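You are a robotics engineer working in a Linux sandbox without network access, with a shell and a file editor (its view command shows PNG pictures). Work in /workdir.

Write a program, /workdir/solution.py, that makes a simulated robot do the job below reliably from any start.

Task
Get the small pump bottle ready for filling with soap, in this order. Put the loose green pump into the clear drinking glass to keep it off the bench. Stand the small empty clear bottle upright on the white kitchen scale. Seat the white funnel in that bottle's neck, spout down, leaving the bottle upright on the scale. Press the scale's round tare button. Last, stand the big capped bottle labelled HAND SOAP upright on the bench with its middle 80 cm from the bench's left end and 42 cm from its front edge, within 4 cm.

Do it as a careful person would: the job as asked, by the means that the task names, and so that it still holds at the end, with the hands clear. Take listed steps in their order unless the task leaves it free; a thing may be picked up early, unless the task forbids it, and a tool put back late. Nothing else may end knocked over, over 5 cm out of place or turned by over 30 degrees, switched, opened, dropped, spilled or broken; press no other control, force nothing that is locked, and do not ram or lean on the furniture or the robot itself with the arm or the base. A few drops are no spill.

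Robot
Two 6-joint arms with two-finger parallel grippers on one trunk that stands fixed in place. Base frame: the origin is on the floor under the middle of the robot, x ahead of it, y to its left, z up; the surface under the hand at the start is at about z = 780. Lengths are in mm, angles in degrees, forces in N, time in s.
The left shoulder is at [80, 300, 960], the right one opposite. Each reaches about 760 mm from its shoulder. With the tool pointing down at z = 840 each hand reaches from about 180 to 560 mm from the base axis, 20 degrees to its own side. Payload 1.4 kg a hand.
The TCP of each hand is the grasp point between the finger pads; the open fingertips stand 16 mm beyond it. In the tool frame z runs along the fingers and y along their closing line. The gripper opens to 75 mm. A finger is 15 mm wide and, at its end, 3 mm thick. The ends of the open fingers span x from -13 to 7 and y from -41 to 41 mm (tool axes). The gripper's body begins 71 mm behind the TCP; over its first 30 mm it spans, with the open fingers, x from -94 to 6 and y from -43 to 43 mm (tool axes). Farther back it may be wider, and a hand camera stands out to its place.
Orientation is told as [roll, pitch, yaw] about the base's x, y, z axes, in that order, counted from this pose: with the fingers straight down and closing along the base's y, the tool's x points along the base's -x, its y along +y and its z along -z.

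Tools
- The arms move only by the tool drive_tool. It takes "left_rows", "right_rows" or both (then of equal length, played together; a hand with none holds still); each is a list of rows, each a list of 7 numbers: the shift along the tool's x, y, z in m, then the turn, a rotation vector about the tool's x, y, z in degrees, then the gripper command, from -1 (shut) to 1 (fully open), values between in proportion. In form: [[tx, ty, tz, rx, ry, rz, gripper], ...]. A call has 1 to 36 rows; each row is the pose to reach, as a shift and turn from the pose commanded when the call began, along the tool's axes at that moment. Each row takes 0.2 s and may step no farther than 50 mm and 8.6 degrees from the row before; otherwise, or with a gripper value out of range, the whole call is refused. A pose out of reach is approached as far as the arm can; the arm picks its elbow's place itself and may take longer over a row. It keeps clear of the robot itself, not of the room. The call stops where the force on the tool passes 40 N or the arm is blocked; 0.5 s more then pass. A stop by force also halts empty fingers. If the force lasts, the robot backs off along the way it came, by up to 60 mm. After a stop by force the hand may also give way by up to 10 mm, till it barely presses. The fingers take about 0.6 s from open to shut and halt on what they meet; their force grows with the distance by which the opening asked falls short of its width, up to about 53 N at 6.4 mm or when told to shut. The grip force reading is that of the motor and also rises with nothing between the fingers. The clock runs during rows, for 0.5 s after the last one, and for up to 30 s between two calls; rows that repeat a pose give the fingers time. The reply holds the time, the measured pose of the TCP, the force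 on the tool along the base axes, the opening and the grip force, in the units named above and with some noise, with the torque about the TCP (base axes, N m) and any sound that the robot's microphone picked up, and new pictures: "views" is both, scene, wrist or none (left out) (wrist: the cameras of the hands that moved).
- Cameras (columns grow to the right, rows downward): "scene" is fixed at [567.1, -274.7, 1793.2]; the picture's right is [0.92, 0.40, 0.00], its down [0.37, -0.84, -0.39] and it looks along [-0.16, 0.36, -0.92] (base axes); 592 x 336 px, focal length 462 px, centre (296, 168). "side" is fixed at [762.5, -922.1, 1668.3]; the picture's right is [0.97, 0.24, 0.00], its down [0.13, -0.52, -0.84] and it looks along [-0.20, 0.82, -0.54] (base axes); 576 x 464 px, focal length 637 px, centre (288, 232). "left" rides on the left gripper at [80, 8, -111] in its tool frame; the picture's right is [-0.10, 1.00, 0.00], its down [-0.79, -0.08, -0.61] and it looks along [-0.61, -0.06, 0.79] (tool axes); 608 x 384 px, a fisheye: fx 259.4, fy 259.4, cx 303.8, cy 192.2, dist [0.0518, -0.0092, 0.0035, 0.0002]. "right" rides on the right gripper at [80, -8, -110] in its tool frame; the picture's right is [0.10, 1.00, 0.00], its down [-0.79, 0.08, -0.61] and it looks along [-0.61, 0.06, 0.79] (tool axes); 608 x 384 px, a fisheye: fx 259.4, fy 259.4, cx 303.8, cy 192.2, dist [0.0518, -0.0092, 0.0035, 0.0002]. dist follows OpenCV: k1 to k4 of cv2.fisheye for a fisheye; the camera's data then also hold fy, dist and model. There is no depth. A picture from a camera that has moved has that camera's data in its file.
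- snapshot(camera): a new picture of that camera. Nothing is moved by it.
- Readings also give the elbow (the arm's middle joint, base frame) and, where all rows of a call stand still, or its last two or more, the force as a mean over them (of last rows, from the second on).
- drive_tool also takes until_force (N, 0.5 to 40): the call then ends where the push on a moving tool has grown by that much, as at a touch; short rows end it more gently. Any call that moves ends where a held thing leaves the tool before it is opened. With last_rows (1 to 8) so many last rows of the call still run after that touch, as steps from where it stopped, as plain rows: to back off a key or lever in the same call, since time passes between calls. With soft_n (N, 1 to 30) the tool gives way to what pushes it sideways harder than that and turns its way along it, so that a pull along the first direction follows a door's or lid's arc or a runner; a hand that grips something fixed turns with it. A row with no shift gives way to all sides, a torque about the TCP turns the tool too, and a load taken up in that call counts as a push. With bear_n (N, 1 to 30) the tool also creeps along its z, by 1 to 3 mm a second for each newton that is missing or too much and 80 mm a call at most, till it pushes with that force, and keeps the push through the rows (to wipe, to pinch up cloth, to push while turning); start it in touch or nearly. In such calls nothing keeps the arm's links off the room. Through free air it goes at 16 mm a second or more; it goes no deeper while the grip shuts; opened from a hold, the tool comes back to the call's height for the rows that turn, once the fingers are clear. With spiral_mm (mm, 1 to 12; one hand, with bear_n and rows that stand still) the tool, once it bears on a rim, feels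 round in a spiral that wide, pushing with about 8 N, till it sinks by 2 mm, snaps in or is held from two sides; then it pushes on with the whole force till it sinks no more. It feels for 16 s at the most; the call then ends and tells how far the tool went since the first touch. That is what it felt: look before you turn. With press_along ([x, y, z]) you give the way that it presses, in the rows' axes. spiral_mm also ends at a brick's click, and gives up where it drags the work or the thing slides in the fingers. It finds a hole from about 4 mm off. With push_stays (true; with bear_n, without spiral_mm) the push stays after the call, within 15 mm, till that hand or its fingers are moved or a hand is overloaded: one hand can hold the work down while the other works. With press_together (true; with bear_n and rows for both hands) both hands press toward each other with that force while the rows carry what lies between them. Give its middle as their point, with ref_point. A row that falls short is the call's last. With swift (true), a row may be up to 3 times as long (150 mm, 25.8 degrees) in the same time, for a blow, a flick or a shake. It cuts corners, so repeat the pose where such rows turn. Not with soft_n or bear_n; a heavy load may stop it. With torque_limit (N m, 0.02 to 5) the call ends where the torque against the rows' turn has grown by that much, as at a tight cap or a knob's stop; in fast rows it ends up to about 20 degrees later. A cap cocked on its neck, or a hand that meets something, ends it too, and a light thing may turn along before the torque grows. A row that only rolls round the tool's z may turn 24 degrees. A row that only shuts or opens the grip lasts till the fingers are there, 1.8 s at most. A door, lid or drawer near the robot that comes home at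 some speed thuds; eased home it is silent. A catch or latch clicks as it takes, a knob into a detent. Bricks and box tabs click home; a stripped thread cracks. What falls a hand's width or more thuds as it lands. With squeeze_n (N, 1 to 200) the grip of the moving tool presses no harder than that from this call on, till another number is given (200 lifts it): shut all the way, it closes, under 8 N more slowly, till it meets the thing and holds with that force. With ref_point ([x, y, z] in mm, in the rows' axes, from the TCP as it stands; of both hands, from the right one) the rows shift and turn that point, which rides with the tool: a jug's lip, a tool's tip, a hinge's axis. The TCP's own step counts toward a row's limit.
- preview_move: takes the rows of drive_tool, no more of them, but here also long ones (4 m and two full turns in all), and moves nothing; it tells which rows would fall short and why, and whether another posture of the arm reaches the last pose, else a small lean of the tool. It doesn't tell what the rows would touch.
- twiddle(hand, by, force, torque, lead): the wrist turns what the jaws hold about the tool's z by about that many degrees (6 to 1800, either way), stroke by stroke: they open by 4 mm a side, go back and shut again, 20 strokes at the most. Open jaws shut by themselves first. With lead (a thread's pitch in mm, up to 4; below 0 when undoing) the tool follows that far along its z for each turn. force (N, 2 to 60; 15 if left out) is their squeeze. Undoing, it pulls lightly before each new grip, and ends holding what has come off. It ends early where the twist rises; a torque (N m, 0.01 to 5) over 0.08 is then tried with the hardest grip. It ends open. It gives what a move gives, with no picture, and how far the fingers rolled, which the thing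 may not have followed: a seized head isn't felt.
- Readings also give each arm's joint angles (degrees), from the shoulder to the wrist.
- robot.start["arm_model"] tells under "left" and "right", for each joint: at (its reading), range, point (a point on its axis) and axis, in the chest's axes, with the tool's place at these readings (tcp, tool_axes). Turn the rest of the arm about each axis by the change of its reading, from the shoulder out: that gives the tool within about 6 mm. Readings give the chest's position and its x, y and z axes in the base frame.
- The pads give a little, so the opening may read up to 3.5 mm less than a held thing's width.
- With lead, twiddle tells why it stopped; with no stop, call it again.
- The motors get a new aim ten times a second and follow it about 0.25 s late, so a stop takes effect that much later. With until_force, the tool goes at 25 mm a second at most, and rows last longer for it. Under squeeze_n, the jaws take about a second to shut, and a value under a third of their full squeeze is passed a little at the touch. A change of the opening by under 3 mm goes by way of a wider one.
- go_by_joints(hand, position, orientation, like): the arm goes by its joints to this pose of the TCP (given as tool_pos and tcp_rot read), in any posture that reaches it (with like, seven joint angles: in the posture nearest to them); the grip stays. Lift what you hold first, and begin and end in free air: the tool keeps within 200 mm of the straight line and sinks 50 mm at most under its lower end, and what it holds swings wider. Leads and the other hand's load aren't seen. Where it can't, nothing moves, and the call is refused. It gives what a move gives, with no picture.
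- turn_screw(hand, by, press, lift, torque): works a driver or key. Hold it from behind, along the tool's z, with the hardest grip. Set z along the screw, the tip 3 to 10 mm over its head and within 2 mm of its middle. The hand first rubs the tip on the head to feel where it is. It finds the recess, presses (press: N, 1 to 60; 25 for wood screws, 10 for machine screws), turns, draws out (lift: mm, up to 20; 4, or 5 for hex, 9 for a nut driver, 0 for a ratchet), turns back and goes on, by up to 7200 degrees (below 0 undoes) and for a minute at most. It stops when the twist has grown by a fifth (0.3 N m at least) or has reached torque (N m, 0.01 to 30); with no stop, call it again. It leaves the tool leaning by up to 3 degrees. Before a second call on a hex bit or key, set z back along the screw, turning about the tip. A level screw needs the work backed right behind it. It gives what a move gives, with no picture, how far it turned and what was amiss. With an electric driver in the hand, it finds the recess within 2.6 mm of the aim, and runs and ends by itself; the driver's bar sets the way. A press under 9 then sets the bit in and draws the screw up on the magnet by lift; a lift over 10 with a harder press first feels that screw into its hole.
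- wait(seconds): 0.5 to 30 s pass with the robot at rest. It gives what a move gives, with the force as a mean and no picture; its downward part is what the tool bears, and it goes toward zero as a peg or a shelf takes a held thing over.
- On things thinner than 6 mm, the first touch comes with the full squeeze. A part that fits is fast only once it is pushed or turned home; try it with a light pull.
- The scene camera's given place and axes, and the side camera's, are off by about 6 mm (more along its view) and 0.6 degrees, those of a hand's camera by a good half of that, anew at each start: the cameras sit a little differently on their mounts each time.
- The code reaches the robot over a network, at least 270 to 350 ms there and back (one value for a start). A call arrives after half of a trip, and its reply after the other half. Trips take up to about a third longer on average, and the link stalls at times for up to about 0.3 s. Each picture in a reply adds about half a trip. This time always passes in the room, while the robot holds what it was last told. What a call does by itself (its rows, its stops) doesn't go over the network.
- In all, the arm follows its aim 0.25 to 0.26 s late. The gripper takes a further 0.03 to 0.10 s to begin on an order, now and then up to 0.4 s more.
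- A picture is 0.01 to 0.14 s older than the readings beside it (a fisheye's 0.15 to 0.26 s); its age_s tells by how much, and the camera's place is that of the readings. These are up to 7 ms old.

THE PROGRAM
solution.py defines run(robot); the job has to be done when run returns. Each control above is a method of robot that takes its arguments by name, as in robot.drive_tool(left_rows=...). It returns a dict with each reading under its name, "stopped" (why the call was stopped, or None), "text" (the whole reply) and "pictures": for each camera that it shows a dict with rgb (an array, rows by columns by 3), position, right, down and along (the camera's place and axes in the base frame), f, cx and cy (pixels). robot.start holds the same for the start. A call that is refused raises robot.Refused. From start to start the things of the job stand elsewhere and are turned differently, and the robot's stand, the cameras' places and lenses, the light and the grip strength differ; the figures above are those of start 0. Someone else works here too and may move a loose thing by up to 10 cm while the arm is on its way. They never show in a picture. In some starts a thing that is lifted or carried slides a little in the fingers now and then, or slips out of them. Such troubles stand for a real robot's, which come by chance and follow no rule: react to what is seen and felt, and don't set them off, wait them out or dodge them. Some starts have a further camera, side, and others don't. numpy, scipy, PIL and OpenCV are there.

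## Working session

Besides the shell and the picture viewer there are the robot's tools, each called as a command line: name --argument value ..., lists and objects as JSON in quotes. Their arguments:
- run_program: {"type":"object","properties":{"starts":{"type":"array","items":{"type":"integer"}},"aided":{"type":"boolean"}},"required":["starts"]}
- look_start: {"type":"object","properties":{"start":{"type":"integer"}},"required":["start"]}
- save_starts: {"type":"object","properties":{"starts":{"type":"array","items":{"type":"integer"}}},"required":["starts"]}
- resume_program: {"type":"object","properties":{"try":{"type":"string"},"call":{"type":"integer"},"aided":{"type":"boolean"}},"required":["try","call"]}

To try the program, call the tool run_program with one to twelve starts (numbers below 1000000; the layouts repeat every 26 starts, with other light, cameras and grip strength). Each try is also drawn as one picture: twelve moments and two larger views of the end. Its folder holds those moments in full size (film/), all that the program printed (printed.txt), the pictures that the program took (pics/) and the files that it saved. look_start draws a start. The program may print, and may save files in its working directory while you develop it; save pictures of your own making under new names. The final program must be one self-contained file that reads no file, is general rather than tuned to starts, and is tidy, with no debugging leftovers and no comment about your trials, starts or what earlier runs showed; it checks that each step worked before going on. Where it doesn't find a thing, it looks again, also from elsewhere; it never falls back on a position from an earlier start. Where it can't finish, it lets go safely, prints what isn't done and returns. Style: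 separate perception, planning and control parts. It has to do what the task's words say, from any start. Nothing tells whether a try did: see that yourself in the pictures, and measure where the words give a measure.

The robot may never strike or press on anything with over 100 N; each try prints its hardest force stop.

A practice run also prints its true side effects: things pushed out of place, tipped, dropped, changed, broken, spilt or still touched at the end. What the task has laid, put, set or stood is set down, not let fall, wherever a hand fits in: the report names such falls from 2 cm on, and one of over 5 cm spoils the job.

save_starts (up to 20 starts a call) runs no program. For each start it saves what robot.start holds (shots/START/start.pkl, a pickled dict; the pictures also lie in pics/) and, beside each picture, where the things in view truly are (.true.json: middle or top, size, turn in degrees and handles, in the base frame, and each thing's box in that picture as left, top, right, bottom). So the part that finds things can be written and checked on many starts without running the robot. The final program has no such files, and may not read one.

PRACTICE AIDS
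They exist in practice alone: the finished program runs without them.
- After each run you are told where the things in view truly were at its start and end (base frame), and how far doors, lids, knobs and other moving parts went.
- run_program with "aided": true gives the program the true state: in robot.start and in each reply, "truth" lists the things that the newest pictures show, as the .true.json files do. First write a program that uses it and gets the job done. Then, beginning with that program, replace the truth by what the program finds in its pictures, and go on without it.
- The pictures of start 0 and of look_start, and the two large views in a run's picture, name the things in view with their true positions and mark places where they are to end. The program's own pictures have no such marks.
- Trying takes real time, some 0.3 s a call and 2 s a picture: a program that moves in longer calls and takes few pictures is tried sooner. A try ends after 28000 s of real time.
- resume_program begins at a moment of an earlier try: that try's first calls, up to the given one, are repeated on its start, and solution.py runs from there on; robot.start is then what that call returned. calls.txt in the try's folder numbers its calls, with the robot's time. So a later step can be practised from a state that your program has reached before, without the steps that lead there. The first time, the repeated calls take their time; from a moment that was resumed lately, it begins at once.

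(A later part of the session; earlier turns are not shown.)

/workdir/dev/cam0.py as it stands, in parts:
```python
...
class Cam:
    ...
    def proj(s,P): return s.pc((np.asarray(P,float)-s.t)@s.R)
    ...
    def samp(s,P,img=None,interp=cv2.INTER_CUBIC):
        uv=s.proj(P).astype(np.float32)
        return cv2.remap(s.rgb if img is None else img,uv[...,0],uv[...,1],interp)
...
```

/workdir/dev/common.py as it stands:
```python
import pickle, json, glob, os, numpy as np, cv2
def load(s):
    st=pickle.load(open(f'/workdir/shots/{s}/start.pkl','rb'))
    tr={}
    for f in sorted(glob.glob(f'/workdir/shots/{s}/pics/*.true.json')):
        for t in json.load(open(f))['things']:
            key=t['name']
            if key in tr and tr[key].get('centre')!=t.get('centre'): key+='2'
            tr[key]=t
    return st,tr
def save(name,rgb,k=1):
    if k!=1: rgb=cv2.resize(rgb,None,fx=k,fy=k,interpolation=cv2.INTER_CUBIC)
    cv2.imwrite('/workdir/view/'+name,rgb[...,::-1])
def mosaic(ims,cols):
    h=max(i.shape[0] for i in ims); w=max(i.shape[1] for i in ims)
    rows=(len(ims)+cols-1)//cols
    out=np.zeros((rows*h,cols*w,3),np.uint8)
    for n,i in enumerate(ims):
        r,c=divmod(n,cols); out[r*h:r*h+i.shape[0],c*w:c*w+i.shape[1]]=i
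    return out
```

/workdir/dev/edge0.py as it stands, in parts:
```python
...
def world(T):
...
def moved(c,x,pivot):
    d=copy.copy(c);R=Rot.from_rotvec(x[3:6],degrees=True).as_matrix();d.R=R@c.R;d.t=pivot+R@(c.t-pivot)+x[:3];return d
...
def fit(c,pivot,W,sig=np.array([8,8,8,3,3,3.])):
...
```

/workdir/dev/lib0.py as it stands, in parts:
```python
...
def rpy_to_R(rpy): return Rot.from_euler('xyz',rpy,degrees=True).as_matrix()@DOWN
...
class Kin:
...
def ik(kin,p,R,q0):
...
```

```bash
cd /workdir/dev; grep -v -e '^left' -e chest -e elbow -e moment -e width -e grasp ../runs/006_start0/out.txt | tr -s ' ' | sed 's/\(\.[0-9]\)[0-9]*/\1/g'; cat > t5.py <<'E'
from common import *
from lib0 import *
np.set_printoptions(suppress=True,precision=2,linewidth=200)
L=pickle.load(open('/workdir/runs/006_start0/log.pkl','rb'));kin=Kin(L[0]['reply']['arm_model']['right'],np.array([0,0,960.]))
D={}
for e in L:
    if 'q' in e:
        r=e['reply'];q,_=ik(kin,np.array(r['right_tool_pos']),rpy_to_R(r['right_tcp_rot']),r['right_joint angles'])
        D.setdefault(e['tag'],[]).append(np.r_[np.delete(q-e['q'],2),r['right_tool_pos']-e['p']])
print(np.array(D.pop('stair'))[:26])
for k,v in D.items(): print(k,np.mean(v,0),np.std(v,0))
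E
python3 t5.py
```

```text
 right t 1.5 cmd [ 396.3 -303. 984.1] err [-1.7 0.3 -7.1] [0. 1. 0.1] F [0.8, -0.4, -1.8] w 75.1 0.0 None
 right t 4.1 cmd [ 640. -250. 980.] err [0.4 0.7 9.4] [ 0.2 -0.3 -0.3] F [-2.5, -0.2, 0.7] w 75.1 0.0 None
760 85 (array([ -0.0, 73.1, 0. , 34.3,
 -12.5, 89.9, 0.0]), True) every row is in reach
760 100 (array([ -0.0, 74.5 , 0. , 46.2,
 -40.7, 89.9, 0.0]), True) every row is in reach
770 85 (array([-0.0, 85.2, 0. , 10.0, -0.3,
 89.9, 0.0]), np.False_) every row is in reach
770 100 (array([ -0.0, 78.9, 0. , 37.0,
 -36.0, 89.9 , 0.0]), True) every row is in reach
775 85 (array([-0.0, 84.8, 0. , 10.8, -0.8,
 89.9, 0.0]), np.False_) right hand would fall short: row 1 (row 1: the arm is stretched; short by 9.0 mm and 1.0 degrees; no clear posture reaches the last pose from here)
775 100 (array([ -0.0, 82.1, 0. , 30.6,
 -32.7, 89.9, 0.0]), True) every row is in reach
779 85 (array([ -0.0, 76.9, 0. , 27.7,
 -10.4, 89.9, 0.0]), np.False_) right hand would fall short: row 1 (row 1: the arm is stretched; short by 15.0 mm and 2.0 degrees; no clear posture reaches the last pose from here)
779 100 (array([ -0.0, 85.9, 0. , 22.8 ,
 -28.7, 89.9, 0.0]), True) every row is in reach
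783 85 (array([-0.0, 77.4, 0. , 26.6, -9.5,
 89.9, 0.0]), np.False_) right hand would fall short: row 1 (row 1: the arm is stretched; short by 20.0 mm and 3.0 degrees; no clear posture reaches the last pose from here)
783 100 (array([ -0.0, 93.6 , 0. , 6.9,
 -20.6, 89.9, 0.0]), np.False_) every row is in reach
time_s: 194.3
right_tool_pos: [454.4, -250.1, 981.4]
right_tcp_rot: [0.3, -40.8, -0.2]
right_wrist_force: [5.3, -0.4, 1.5]
right_joint angles: [8.8, 1.0, 0.0, 110.0, 28.5, 95.5, 6.8]
 right t 196.3 cmd [ 450. -250. 830.] err [ 1.6 -1.2 4.2] [ 0.2 -0.5 -0.1] F [-0.2, 0.8, 2.2] w 75.1 0.1 None
 right t 198.2 cmd [ 450. -250. 810.] err [ 2.1 -0.5 3.8] [ 0.2 -0.4 0. ] F [0.5, 0.3, 2.3] w 75.1 0.0 None
 right t 199.4 cmd [ 450. -250. 805.] err [ 2.4 -0.5 3.9] [ 0.2 -0.4 0. ] F [0.7, 0.4, 2.6] w 75.1 0.0 None
 right t 200.6 cmd [ 450. -250. 800.] err [ 2.3 -0.3 3.8] [ 0.2 -0.4 0. ] F [-0.8, 0.7, 2.4] w 75.1 0.0 None
 right t 201.8 cmd [ 450. -250. 795.] err [ 2.5 -0.4 4.3] [ 0.2 -0.4 0. ] F [-0.3, 0.2, 2.4] w 75.1 0.1 None
 right t 203.0 cmd [ 450. -250. 790.] err [ 2.3 -0.5 4.3] [ 0.2 -0.4 0. ] F [0.6, -0.7, 1.7] w 75.1 0.0 None
 right t 204.2 cmd [ 450. -250. 785.] err [2.8 0. 5.7] [ 0.2 -0.6 0. ] F [-0.1, -0.3, 3.7] w 75.1 0.1 None
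 right t 205.5 cmd [ 450. -250. 780.] err [ 2.8 -0.1 10.2] [-0.1 -0.9 -0.1] F [-2.8, -0.1, 7.7] w 74.8 0.1 None
 right t 206.7 cmd [ 450. -250. 775.] err [ 3.1 -1.1 14.6] [-0.4 -1.1 -0.2] F [-8.2, 0.7, 13.5] w 74.8 0.0 None
 right t 207.9 cmd [ 450. -250. 770.] err [ 3.3 -1. 18.9] [-0.9 -1.5 -0.5] F [-10.1, 0.7, 18.0] w 74.8 0.0 None
 right t 209.1 cmd [ 450. -250. 765.] err [ 3.4 -1. 23.5] [-0.9 -1.6 -0.5] F [-14.7, 0.5, 24.0] w 74.8 0.2 None
 right t 210.4 cmd [ 450. -250. 760.] err [ 3.5 -1.1 28.2] [-0.9 -1.8 -0.5] F [-18.7, -0.3, 28.8] w 74.8 0.1 None
 right t 211.8 cmd [ 450. -250. 830.] err [-2.5 -0.9 -3.4] [-0.5 0.3 -0. ] F [0.1, -0.2, -2.2] w 75.1 0.1 None
 right t 213.3 cmd [ 450. -250. 750.] err [-1.6 0. 73.9] [-0.2 0.3 0.2] F [-1.8, 0.5, -2.7] w 75.1 0.1 stopped in row 1 (right hand): the force on the tool changed by as much as was asked; the commanded pose now lies on the row's line, as far along as the tool got
time_s: 213.3
right_tool_pos: [448.4, -250.0, 823.9]
right_tcp_rot: [-0.3, -39.7, 0.4]
right_wrist_force: [-1.8, 0.5, -2.7]
right_joint angles: [9.1, 16.0, 0.0, 132.2, -7.6, 95.9, 6.7]
right joints allow a turn about the tool's z of: [110.0, -130.0]
stopped in row 1 (right hand): the force on the tool changed by as much as was asked; the commanded pose now lies on the row's line, as far along as the tool got
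 right t 214.7 cmd [ 448.4 -250. 863.9] err [-1. -0.2 -1.7] [-0. 0.1 -0.1] F [0.5, 0.3, -1.9] w 75.1 0.2 None
 right t 215.9 cmd [ 448.4 -250. 853.9] err [ 4.5 0.7 10.2] [ 0.2 -1.4 -0.1] F [0.4, 0.6, 2.7] w 75.1 0.0 None
 right t 220.0 cmd [ 448.4 -250. 853.9] err [ 22.1 -0.1 -26.5] [ 0.1 0.1 -0.3] F [-2.9, -0.2, 0.0] w 75.1 0.0 None
time_s: 220.0
right_tool_pos: [470.5, -250.1, 827.4]
right_tcp_rot: [-0.2, -39.6, 0.0]
right_wrist_force: [-2.9, -0.2, 0.0]
right_mean force: [-5.3, 0.1, 1.7]
right_joint angles: [8.5, 19.3, 0.0, 126.3, -5.0, 95.6, 6.6]
right joints allow a turn about the tool's z of: [110.0, -130.0]
 right t 221.4 cmd [ 470.5 -250.1 867.4] err [ 1.9 0.2 -5.9] [-0. 0.2 0. ] F [0.1, 0.5, -2.5] w 75.1 0.1 None
 right t 222.6 cmd [ 470.5 -250.1 857.4] err [7.3 1.3 7. ] [ 0.2 -1.2 -0. ] F [-0.3, 0.5, 1.7] w 75.1 0.1 None
[[-0.05 -0.48 -1.16  1.09  0.05  0.19  0.58 -0.41 10.02]
 [-0.09 -0.61 -0.54  0.45 -0.08 -0.01  0.36 -0.62  8.63]
 [-0.17 -0.5  -0.3   0.45 -0.19 -0.06 -0.36 -1.23  5.75]
 [-0.19 -0.54 -0.29  0.33 -0.32 -0.19 -0.07 -1.14  6.46]
 [-0.34 -0.69 -0.14  0.18 -0.47 -0.34 -0.08 -2.36  7.28]
 [-0.3  -0.9   0.15 -0.05 -0.46 -0.38 -0.48 -2.07  7.89]
 [-0.15 -0.51  0.11  0.15 -0.15 -0.12 -0.87 -1.28  3.71]
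 [-0.22 -0.61  0.23 -0.02 -0.24 -0.22 -0.76 -1.79  4.32]
 [-0.25 -0.74  0.33 -0.13 -0.29 -0.3  -0.75 -2.    5.24]
 [-0.16 -0.88  0.49 -0.3  -0.16 -0.25 -0.93 -1.42  5.95]
 [-0.08 -0.72  0.34 -0.17 -0.17 -0.14 -0.85 -0.5   5.04]
 [-0.04 -0.54  0.17 -0.03 -0.11 -0.05 -0.66 -0.19  4.12]
 [ 0.07 -0.38 -0.02  0.15  0.09  0.13 -0.57  0.52  3.41]
 [ 0.18 -0.3  -0.09 -0.01  0.21  0.25  0.12  1.43  3.59]
 [ 0.28 -0.17 -0.13  0.06  0.41  0.43  0.02  2.04  2.48]
 [ 0.22 -0.08 -0.06  0.05  0.04  0.28 -0.17  2.36  1.16]
 [ 0.17  0.13 -0.25  0.17  0.03  0.32  0.24  1.97  0.05]
 [ 0.15  0.33 -0.57  0.54  0.04  0.37  0.36  1.78 -0.67]
 [ 0.37  0.31 -0.18 -0.08  0.29  0.44  0.68  3.39 -1.48]
 [ 0.31  0.56 -0.26  0.1   0.36  0.47  0.6   2.5  -3.9 ]
 [ 0.46  0.71 -0.41  0.25  0.51  0.62  0.63  3.71 -4.72]
 [ 0.25  0.73 -0.39  0.27  0.19  0.15  0.66  2.12 -5.03]
 [ 0.23  1.05 -0.75  0.55  0.21  0.21  1.2   2.03 -6.45]
 [ 0.24  1.12 -0.82  0.6   0.24  0.27  1.35  2.04 -6.77]
 [ 0.1   0.98 -0.64  0.41  0.1   0.13  1.3   0.93 -6.15]
 [-0.    0.84 -0.52  0.28 -0.01  0.01  1.26  0.12 -5.23]]
plain [ 0.05  0.23 -0.    0.12  0.04 -0.06 -0.25  0.3  -2.57] [0.24 0.56 0.43 0.31 0.29 0.25 1.47 2.61 6.56]
dither1.0,6,1 [ 0.05  0.15  0.19  0.01 -0.    0.02 -0.71  0.48 -2.94] [0.06 0.18 0.21 0.22 0.12 0.12 0.67 0.49 2.03]
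dither1.5,10,1 [ 0.03  0.14  0.08  0.07  0.    0.   -0.47  0.22 -2.2 ] [0.08 0.09 0.15 0.16 0.11 0.13 0.36 0.66 1.34]
dither1.0,6,2 [ 0.07  0.29 -0.04  0.14  0.03 -0.07 -0.22  0.57 -2.97] [0.09 0.18 0.23 0.17 0.15 0.12 0.52 0.61 1.16]
dither0.6,6,1 [ 0.08  0.19 -0.24  0.17  0.09  0.    0.38  0.63 -0.62] [0.06 0.45 0.16 0.16 0.11 0.09 0.46 0.47 4.68]
dither0.8,10,1 [ 0.06  0.26 -0.12  0.15  0.05 -0.01  0.05  0.46 -2.14] [0.06 0.29 0.19 0.19 0.12 0.13 0.39 0.51 2.65]
```

```bash
cd /workdir/dev; cat > t6.py <<'E'
from common import *
from edge0 import *
from lib0 import *
L=pickle.load(open(f'/workdir/runs/004_start0/log.pkl','rb'));T={t['name']:t for t in L[0]['reply']['truth']};W=world(T)
C=[]
for e in L[1:]:
    r=e['reply']
    if 'right' in r.get('pictures',{}):
        c=Cam(r['pictures']['right']);t=np.array(r['right_tool_pos']);x,*_=fit(c,t,W);C.append(moved(c,x,t));print(x.round(1),C[-1].t.round())
def grid(im,res,hw,z1):
    im=(255*(im/255.)**.8).astype(np.uint8)
    for u in range(-60,61,10):
        for z in range(-100,200,10):
            i,j=int(round((z1-z)/res)),int(round((u+hw)/res))
            if 0<i<im.shape[0] and 0<j<im.shape[1]: im[i-1:i+1,j-1:j+1]=(255,0,0) if u and z%50 else (0,0,255)
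    return im
def front(c,xy,hw,z1,res=.2):
    d=np.array(xy)-c.t[:2];d/=np.linalg.norm(d);U,Z=np.meshgrid(np.arange(-hw,hw,res),np.arange(z1,-15,-res))
    return grid(c.samp(np.dstack([xy[0]+U*d[1],xy[1]-U*d[0],780+Z])),res,hw,z1)
U,V=np.meshgrid(np.arange(-40,40,.2),np.arange(100,-70,-.2))
pump=grid(C[1].samp(np.dstack([420-U,-V,794+0*U])),.2,40,100)
ims=[front(C[4],(546,134),35,140),front(C[7],(546,134),35,140),front(C[4],(607,-4),45,100),front(C[4],(701,139),45,190),pump]
h=max(i.shape[0] for i in ims)
save('a.png',np.hstack([np.pad(i,((h-i.shape[0],0),(0,0),(0,0))) for i in ims]))
E
python3 t6.py
```

```text
[ 0.7  5.8  8.4  0.7 -1.3 -0.8] [ 408.   34. 1024.]
[ 1.7  5.4  9.1  0.6 -1.5 -1.1] [412.  36. 969.]
[-10.9   1.3   4.2   1.3  -1.8  -0.9] [ 297.  -58. 1074.]
[-11.1  -2.7   6.    0.9  -1.4  -0.7] [ 385. -136. 1045.]
[-11.   -3.1   4.6   1.   -1.1  -0.4] [ 438. -109.  932.]
[-12.   -2.7   4.    0.9  -1.1  -0.5] [ 438. -109. 1014.]
[-10.   -6.1   4.2   0.9  -0.9  -0.8] [ 379.  -61. 1020.]
[-10.4  -7.1   3.    1.   -1.   -0.7] [405. -15. 956.]
[-12.   -5.    4.6   1.   -1.   -0.5] [ 351. -110. 1060.]
[-11.6   1.2   7.5   0.8  -1.7  -0.7] [ 302. -116. 1141.]
[-11.    0.4   7.6   0.8  -1.7  -0.8] [ 302. -116. 1141.]
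[-10.9   0.8   7.7   0.8  -1.6  -0.8] [ 302. -116. 1141.]
[-4.3  5.6 10.8  0.7 -1.5 -0.5] [ 402.  -39. 1173.]
[-4.   5.7 10.9  0.7 -1.4 -0.4] [ 404.  -40. 1174.]
[-0.7 -4.4  5.9  1.9 -1.1  0.1] [ 372.  -79. 1162.]
```

View /workdir/view/a.png

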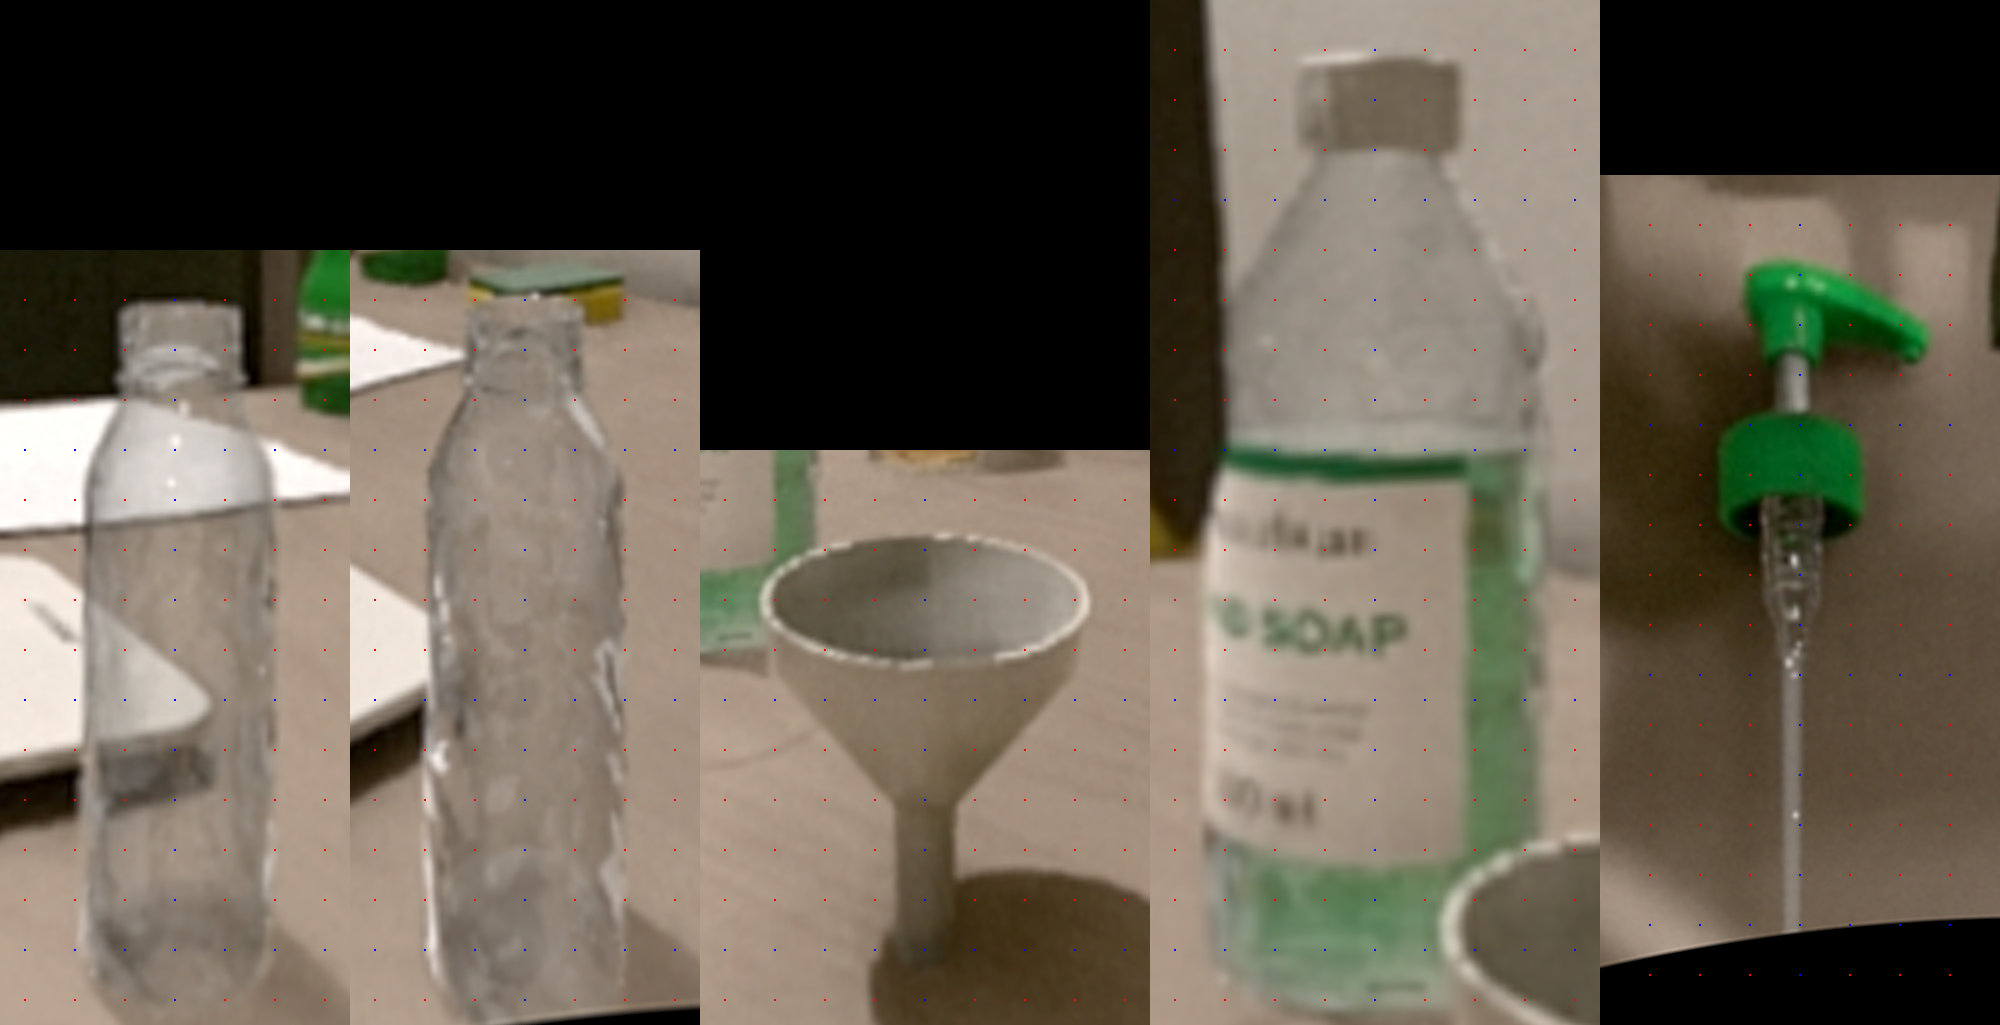

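```bash
cd /workdir/dev; cat > t7.py <<'E'
from common import *
from edge0 import *
from lib0 import *
Y,Z=np.meshgrid(np.arange(-75,75,.2),np.arange(-100,30,.2));acc=[]
for s in range(40):
    st,T=load(s)
    for side,sg in (('right',1),('left',-1)):
        c=Cam(st['pictures'][side]);R=rpy_to_R(st[side+'_tcp_rot']);t=np.array(st[side+'_tool_pos']);c.t=R.T@(c.t-t);c.R=R.T@c.R
        acc.append(c.samp(np.dstack([6+0*Y,sg*Y,Z])))
a=(255*(np.median(acc,0)/255.)**.45).astype(np.uint8)
for y in range(-70,71,10):
    for z in range(-90,30,10): a[(z+100)*5-1:(z+100)*5+1,(y+75)*5-1:(y+75)*5+1]=(255,0,0) if y%50 and z%50 else (0,0,255)
ims=[a]
for s,side in ((15,'left'),(20,'right')):
    st,T=load(s);c=Cam(st['pictures']['side']);R=rpy_to_R(st[side+'_tcp_rot']);t=np.array(st[side+'_tool_pos'])
    X,Z=np.meshgrid(np.arange(-150,140,.5),np.arange(-295,30,.5))
    b=(255*(c.samp(np.dstack([X,0*X,Z])@R.T+t)/255.)**.55).astype(np.uint8)
    for x in range(-140,140,20):
        for z in range(-280,30,20): b[(z+295)*2-1:(z+295)*2+1,(x+150)*2-1:(x+150)*2+1]=(255,0,0) if x%100 and z%100 else (0,0,255)
    ims.append(b)
save('a.png',np.hstack(ims))
E
python3 t7.py
```

```text
(no output)
```

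View /workdir/view/a.png

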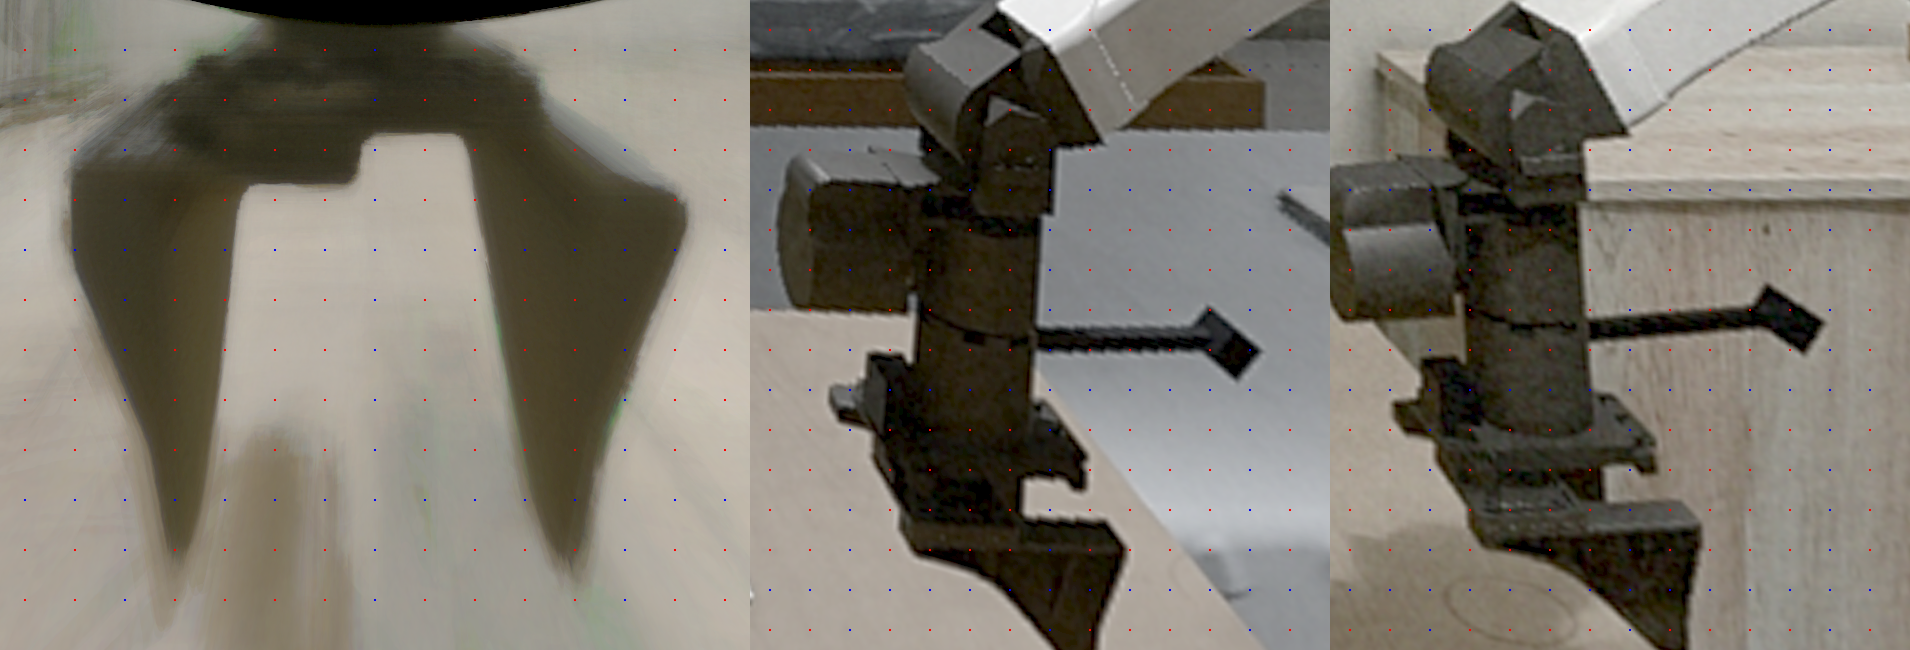

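```bash
cd /workdir/dev; cat > t8.py <<'E'
from common import *
from cam0 import *
rows={}
for s in range(40):
    st,T=load(s);c=Cam(st['pictures']['scene'])
    for n in ('clear bottle','small funnel','tumbler'):
        u=c.proj(T[n]['centre']);rows.setdefault(n,[]).append(cv2.resize(cv2.getRectSubPix(c.rgb,(48,48),tuple(u)),None,fx=3,fy=3,interpolation=cv2.INTER_CUBIC))
save('a.png',mosaic(rows['clear bottle'][:39]+rows['small funnel'][:26]+rows['tumbler'][:26],13))
E
python3 t8.py
```

```text
(no output)
```

View /workdir/view/a.png

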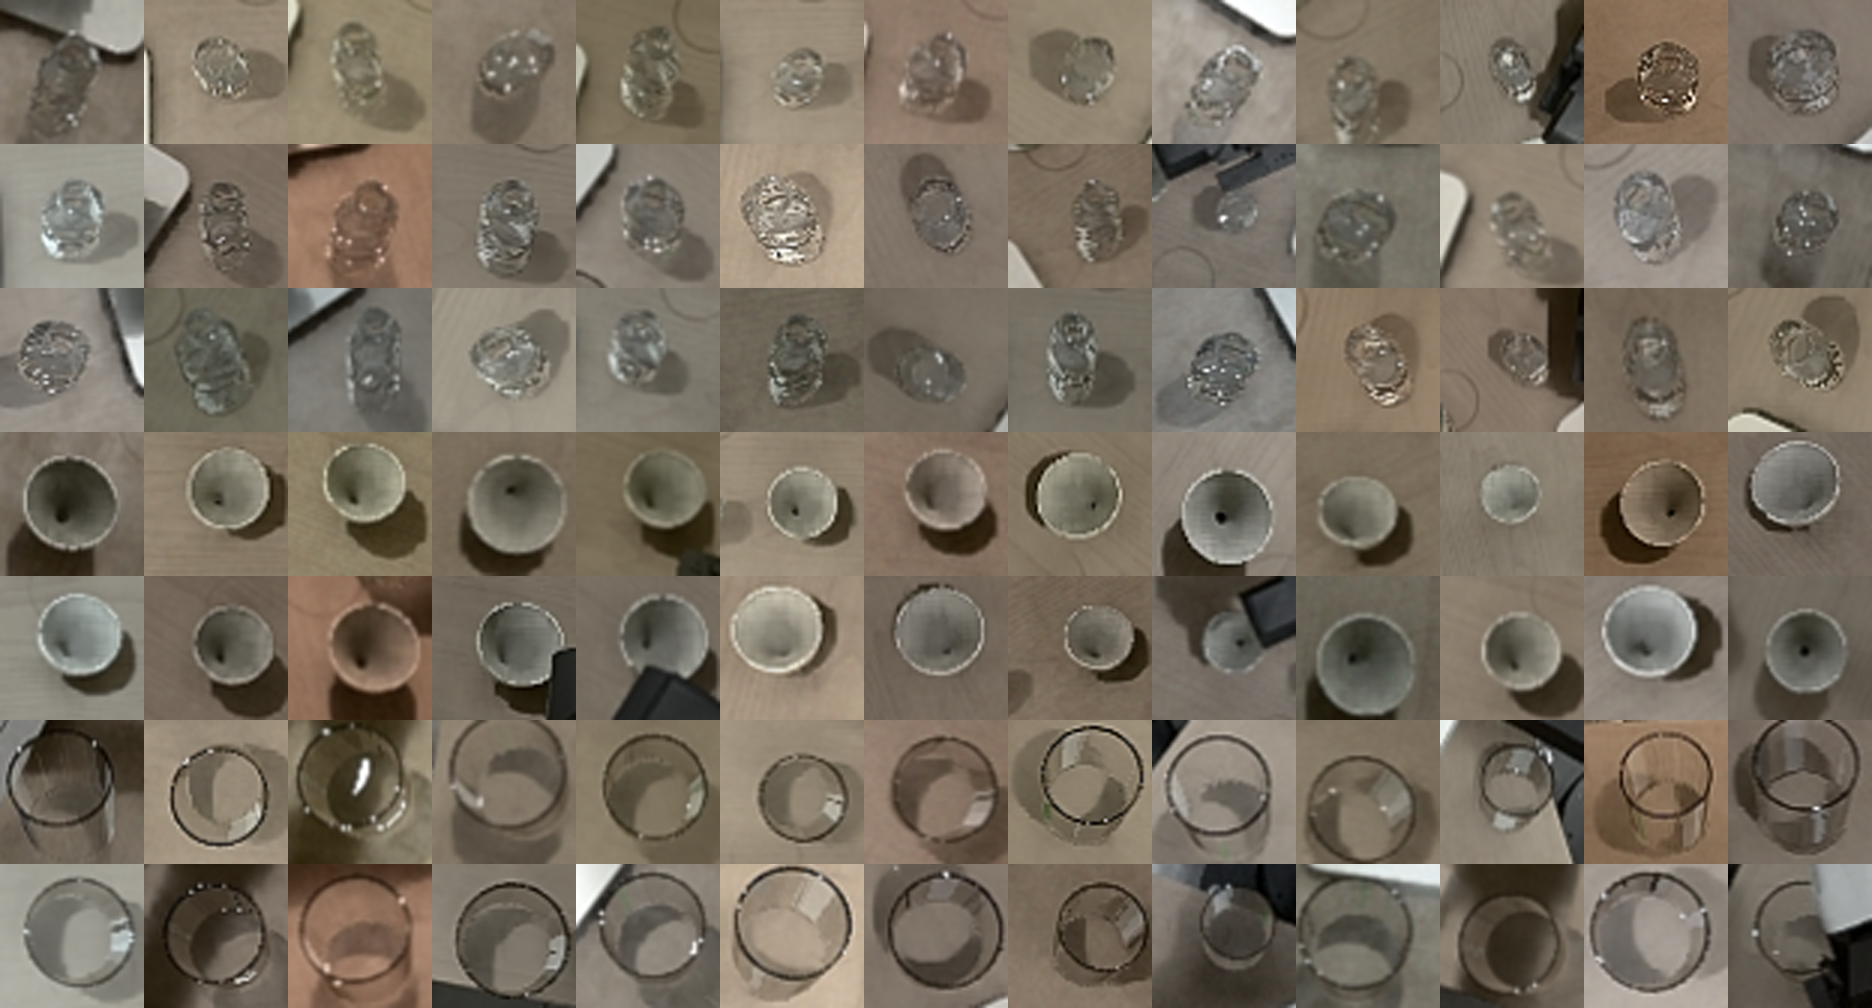

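save_starts --starts '[40,41,42,43,44,45,46,47,48,49,50,51,62,73,77,88,99,103,114,125]'

```text
shots/40: start.pkl, pics/000_scene.true.json, pics/000_right.true.json, pics/000_left.true.json, pics/000_side.true.json
shots/41: start.pkl, pics/000_scene.true.json, pics/000_right.true.json, pics/000_left.true.json, pics/000_side.true.json
shots/42: start.pkl, pics/000_scene.true.json, pics/000_right.true.json, pics/000_left.true.json, pics/000_side.true.json
shots/43: start.pkl, pics/000_scene.true.json, pics/000_right.true.json, pics/000_left.true.json, pics/000_side.true.json
shots/44: start.pkl, pics/000_scene.true.json, pics/000_right.true.json, pics/000_left.true.json, pics/000_side.true.json
shots/45: start.pkl, pics/000_scene.true.json, pics/000_right.true.json, pics/000_left.true.json, pics/000_side.true.json
shots/46: start.pkl, pics/000_scene.true.json, pics/000_right.true.json, pics/000_left.true.json, pics/000_side.true.json
shots/47: start.pkl, pics/000_scene.true.json, pics/000_right.true.json, pics/000_left.true.json, pics/000_side.true.json
shots/48: start.pkl, pics/000_scene.true.json, pics/000_right.true.json, pics/000_left.true.json, pics/000_side.true.json
shots/49: start.pkl, pics/000_scene.true.json, pics/000_right.true.json, pics/000_left.true.json, pics/000_side.true.json
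shots/50: start.pkl, pics/000_scene.true.json, pics/000_right.true.json, pics/000_left.true.json, pics/000_side.true.json
shots/51: start.pkl, pics/000_scene.true.json, pics/000_right.true.json, pics/000_left.true.json, pics/000_side.true.json
shots/62: start.pkl, pics/000_scene.true.json, pics/000_right.true.json, pics/000_left.true.json, pics/000_side.true.json
shots/73: start.pkl, pics/000_scene.true.json, pics/000_right.true.json, pics/000_left.true.json, pics/000_side.true.json
shots/77: start.pkl, pics/000_scene.true.json, pics/000_right.true.json, pics/000_left.true.json, pics/000_side.true.json
shots/88: start.pkl, pics/000_scene.true.json, pics/000_right.true.json, pics/000_left.true.json, pics/000_side.true.json
shots/99: start.pkl, pics/000_scene.true.json, pics/000_right.true.json, pics/000_left.true.json, pics/000_side.true.json
shots/103: start.pkl, pics/000_scene.true.json, pics/000_right.true.json, pics/000_left.true.json, pics/000_side.true.json
shots/114: start.pkl, pics/000_scene.true.json, pics/000_right.true.json, pics/000_left.true.json, pics/000_side.true.json
shots/125: start.pkl, pics/000_scene.true.json, pics/000_right.true.json, pics/000_left.true.json, pics/000_side.true.json
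```

```bash
cd /workdir; ls; ls dev runs; cat dev/common.py dev/lib0.py dev/cam0.py
```

```text
dev
pics
runs
shots
solution.py
start0
view
dev:
cam0.py
common.py
edge0.py
err.pkl
exp1.py
exp2.py
exp3.py
lib0.py
t1.py
t2.py
t3.py
t4.py
t5.py
t6.py
t7.py
t8.py

runs:
003_start25
004_start0
005_start13
005_start3
005_start8
006_start0
import pickle, json, glob, os, numpy as np, cv2
def load(s):
    st=pickle.load(open(f'/workdir/shots/{s}/start.pkl','rb'))
    tr={}
    for f in sorted(glob.glob(f'/workdir/shots/{s}/pics/*.true.json')):
        for t in json.load(open(f))['things']:
            key=t['name']
            if key in tr and tr[key].get('centre')!=t.get('centre'): key+='2'
            tr[key]=t
    return st,tr
def save(name,rgb,k=1):
    if k!=1: rgb=cv2.resize(rgb,None,fx=k,fy=k,interpolation=cv2.INTER_CUBIC)
    cv2.imwrite('/workdir/view/'+name,rgb[...,::-1])
def mosaic(ims,cols):
    h=max(i.shape[0] for i in ims); w=max(i.shape[1] for i in ims)
    rows=(len(ims)+cols-1)//cols
    out=np.zeros((rows*h,cols*w,3),np.uint8)
    for n,i in enumerate(ims):
        r,c=divmod(n,cols); out[r*h:r*h+i.shape[0],c*w:c*w+i.shape[1]]=i
    return out
import numpy as np, cv2, pickle, time
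from scipy.spatial.transform import Rotation as Rot
DOWN=np.diag([-1.,1.,-1.])
def rpy_to_R(rpy): return Rot.from_euler('xyz',rpy,degrees=True).as_matrix()@DOWN
def R_to_rpy(R): return Rot.from_matrix(R@DOWN).as_euler('xyz',degrees=True)
def aim(heading,tilt,roll=0.):
    return (Rot.from_euler('z',heading,degrees=True)*Rot.from_euler('y',-tilt,degrees=True)).as_matrix()@DOWN@Rot.from_euler('z',roll,degrees=True).as_matrix()
class Kin:
    def __init__(s,m,chest):
        s.at=np.array(m['at']);s.pt=np.array(m['point'])+chest;s.ax=np.array(m['axis']);s.rng=np.array(m['range'])
        s.tcp=np.array(m['tcp'])+chest;s.R=Rot.from_matrix(np.array(m['tool_axes']).T).as_matrix()
    def fk(s,q,full=False):
        R=np.eye(3);t=np.zeros(3);pts=[];axs=[]
        for i in range(7):
            if i==2: continue
            a=s.ax[i]/np.linalg.norm(s.ax[i])
            pts.append(R@s.pt[i]+t);axs.append(R@a)
            Ri=Rot.from_rotvec(a*np.radians(q[i]-s.at[i])).as_matrix()
            t=t+R@(s.pt[i]-Ri@s.pt[i]);R=R@Ri
        if full: return R@s.tcp+t,R@s.R,np.array(pts),np.array(axs)
        return R@s.tcp+t,R@s.R
LOG=[]
class Arm:
    def __init__(s,robot,side):
        s.robot=robot;s.side=side;s.last=robot.start
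        s.p,s.R=s.meas();s.g=1.
    def meas(s):
        return np.array(s.last[s.side+'_tool_pos']),rpy_to_R(s.last[s.side+'_tcp_rot'])
    def move(s,p,R=None,g=None,v=35.,w=7.,views='none',hold=1,tag='',**kw):
        p=np.array(p,float);R=s.R if R is None else R;g=s.g if g is None else g
        d=s.R.T@(p-s.p);rv=Rot.from_matrix(s.R.T@R).as_rotvec(degrees=True)
        n=min(36-hold,max(1,int(np.ceil(max(np.linalg.norm(d)/v,np.linalg.norm(rv)/w)))))
        rows=[[*(d*f/1000),*(rv*f),g] for f in [(i+1)/n for i in range(n)]+[1]*hold]
        rows=[[float(x) for x in r] for r in rows]
        if views!='none': kw['views']=views
        r=s.robot.drive_tool(**{s.side+'_rows':rows},**kw)
        s.last=r;s.p,s.R,s.g=p,R,g
        mp,mR=s.meas()
        print(tag,s.side,'t',r['time_s'],'cmd',p.round(1),'err',(mp-p).round(1),Rot.from_matrix(mR@R.T).as_rotvec(degrees=True).round(1),'F',r[s.side+'_wrist_force'],'w',r[s.side+'_width'],r[s.side+'_grasp_force'],r['stopped'])
        LOG.append(dict(tag=tag,side=s.side,p=p,R=R,reply=r))
        return r
def dump():
    pickle.dump(LOG,open('log.pkl','wb'))
def ik(kin,p,R,q0):
    q=np.array(q0,float);idx=[0,1,3,4,5,6]
    for it in range(60):
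        pp,RR,pts,axs=kin.fk(q,True)
        e=np.r_[p-pp,200*Rot.from_matrix(R@RR.T).as_rotvec()]
        if np.linalg.norm(e)<.05: break
        J=np.c_[np.cross(axs,pp-pts),200*axs].T
        dq=np.degrees(np.linalg.solve(J.T@J+25*np.eye(6),J.T@e))
        q[idx]+=dq*min(1,15/abs(dq).max())
    ok=np.linalg.norm(e)<.5 and all((q[idx]>kin.rng[idx,0]+3)&(q[idx]<kin.rng[idx,1]-3))
    return q,ok
def path_ok(kin,arm,p,R):
    q=arm.last[arm.side+'_joint angles'];rv=Rot.from_matrix(arm.R.T@R).as_rotvec()
    for f in np.linspace(0,1,9)[1:]:
        q,ok=ik(kin,arm.p+(p-arm.p)*f,arm.R@Rot.from_rotvec(rv*f).as_matrix(),q)
        if not ok: return False
    return True
import numpy as np, cv2
from scipy.spatial.transform import Rotation as Rot
from scipy import ndimage as ndi
class Cam:
    def __init__(s,p):
        s.rgb=p['rgb'];s.t=np.array(p['position'],float)
        s.R=Rot.from_matrix(np.c_[p['right'],p['down'],p['along']]).as_matrix()
        s.f=p['f'];s.c=np.array([p['cx'],p['cy']])-.5;s.k=p.get('dist')
    def pc(s,Q):
        if s.k is None: return s.c+s.f*Q[...,:2]/Q[...,2:]
        r=np.hypot(Q[...,0],Q[...,1])+1e-9;th=np.arctan2(r,Q[...,2]);t2=th*th;k=s.k
        d=th*(1+t2*(k[0]+t2*(k[1]+t2*(k[2]+t2*k[3]))))
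        return s.c+s.f*Q[...,:2]*(d/r)[...,None]
    def proj(s,P): return s.pc((np.asarray(P,float)-s.t)@s.R)
    def ray(s,uv):
        q=(np.asarray(uv,float)-s.c)/s.f
        if s.k is None: d=np.concatenate([q,np.ones_like(q[...,:1])],-1)
        else:
            r=np.linalg.norm(q,axis=-1)+1e-9;th=r.copy();k=s.k
            for _ in range(12):
                t2=th*th;th=r/(1+t2*(k[0]+t2*(k[1]+t2*(k[2]+t2*k[3]))))
            d=np.concatenate([q*(np.sin(th)/r)[...,None],np.cos(th)[...,None]],-1)
        d=d@s.R.T
        return d/np.linalg.norm(d,axis=-1,keepdims=True)
    def onz(s,uv,z):
        d=s.ray(uv);return s.t+d*((z-s.t[2])/d[...,2])[...,None]
    def samp(s,P,img=None,interp=cv2.INTER_CUBIC):
        uv=s.proj(P).astype(np.float32)
        return cv2.remap(s.rgb if img is None else img,uv[...,0],uv[...,1],interp)
    def top(s,x0,x1,y0,y1,z,res):
        X,Y=np.meshgrid(np.arange(x1,x0,-res),np.arange(y1,y0,-res),indexing='ij')
        return s.samp(np.dstack([X,Y,X*0+z]))
def circ(c,r,n=60):
    a=np.linspace(0,2*np.pi,n,endpoint=False);return np.array(c)+r*np.c_[np.cos(a),np.sin(a),0*a]
```

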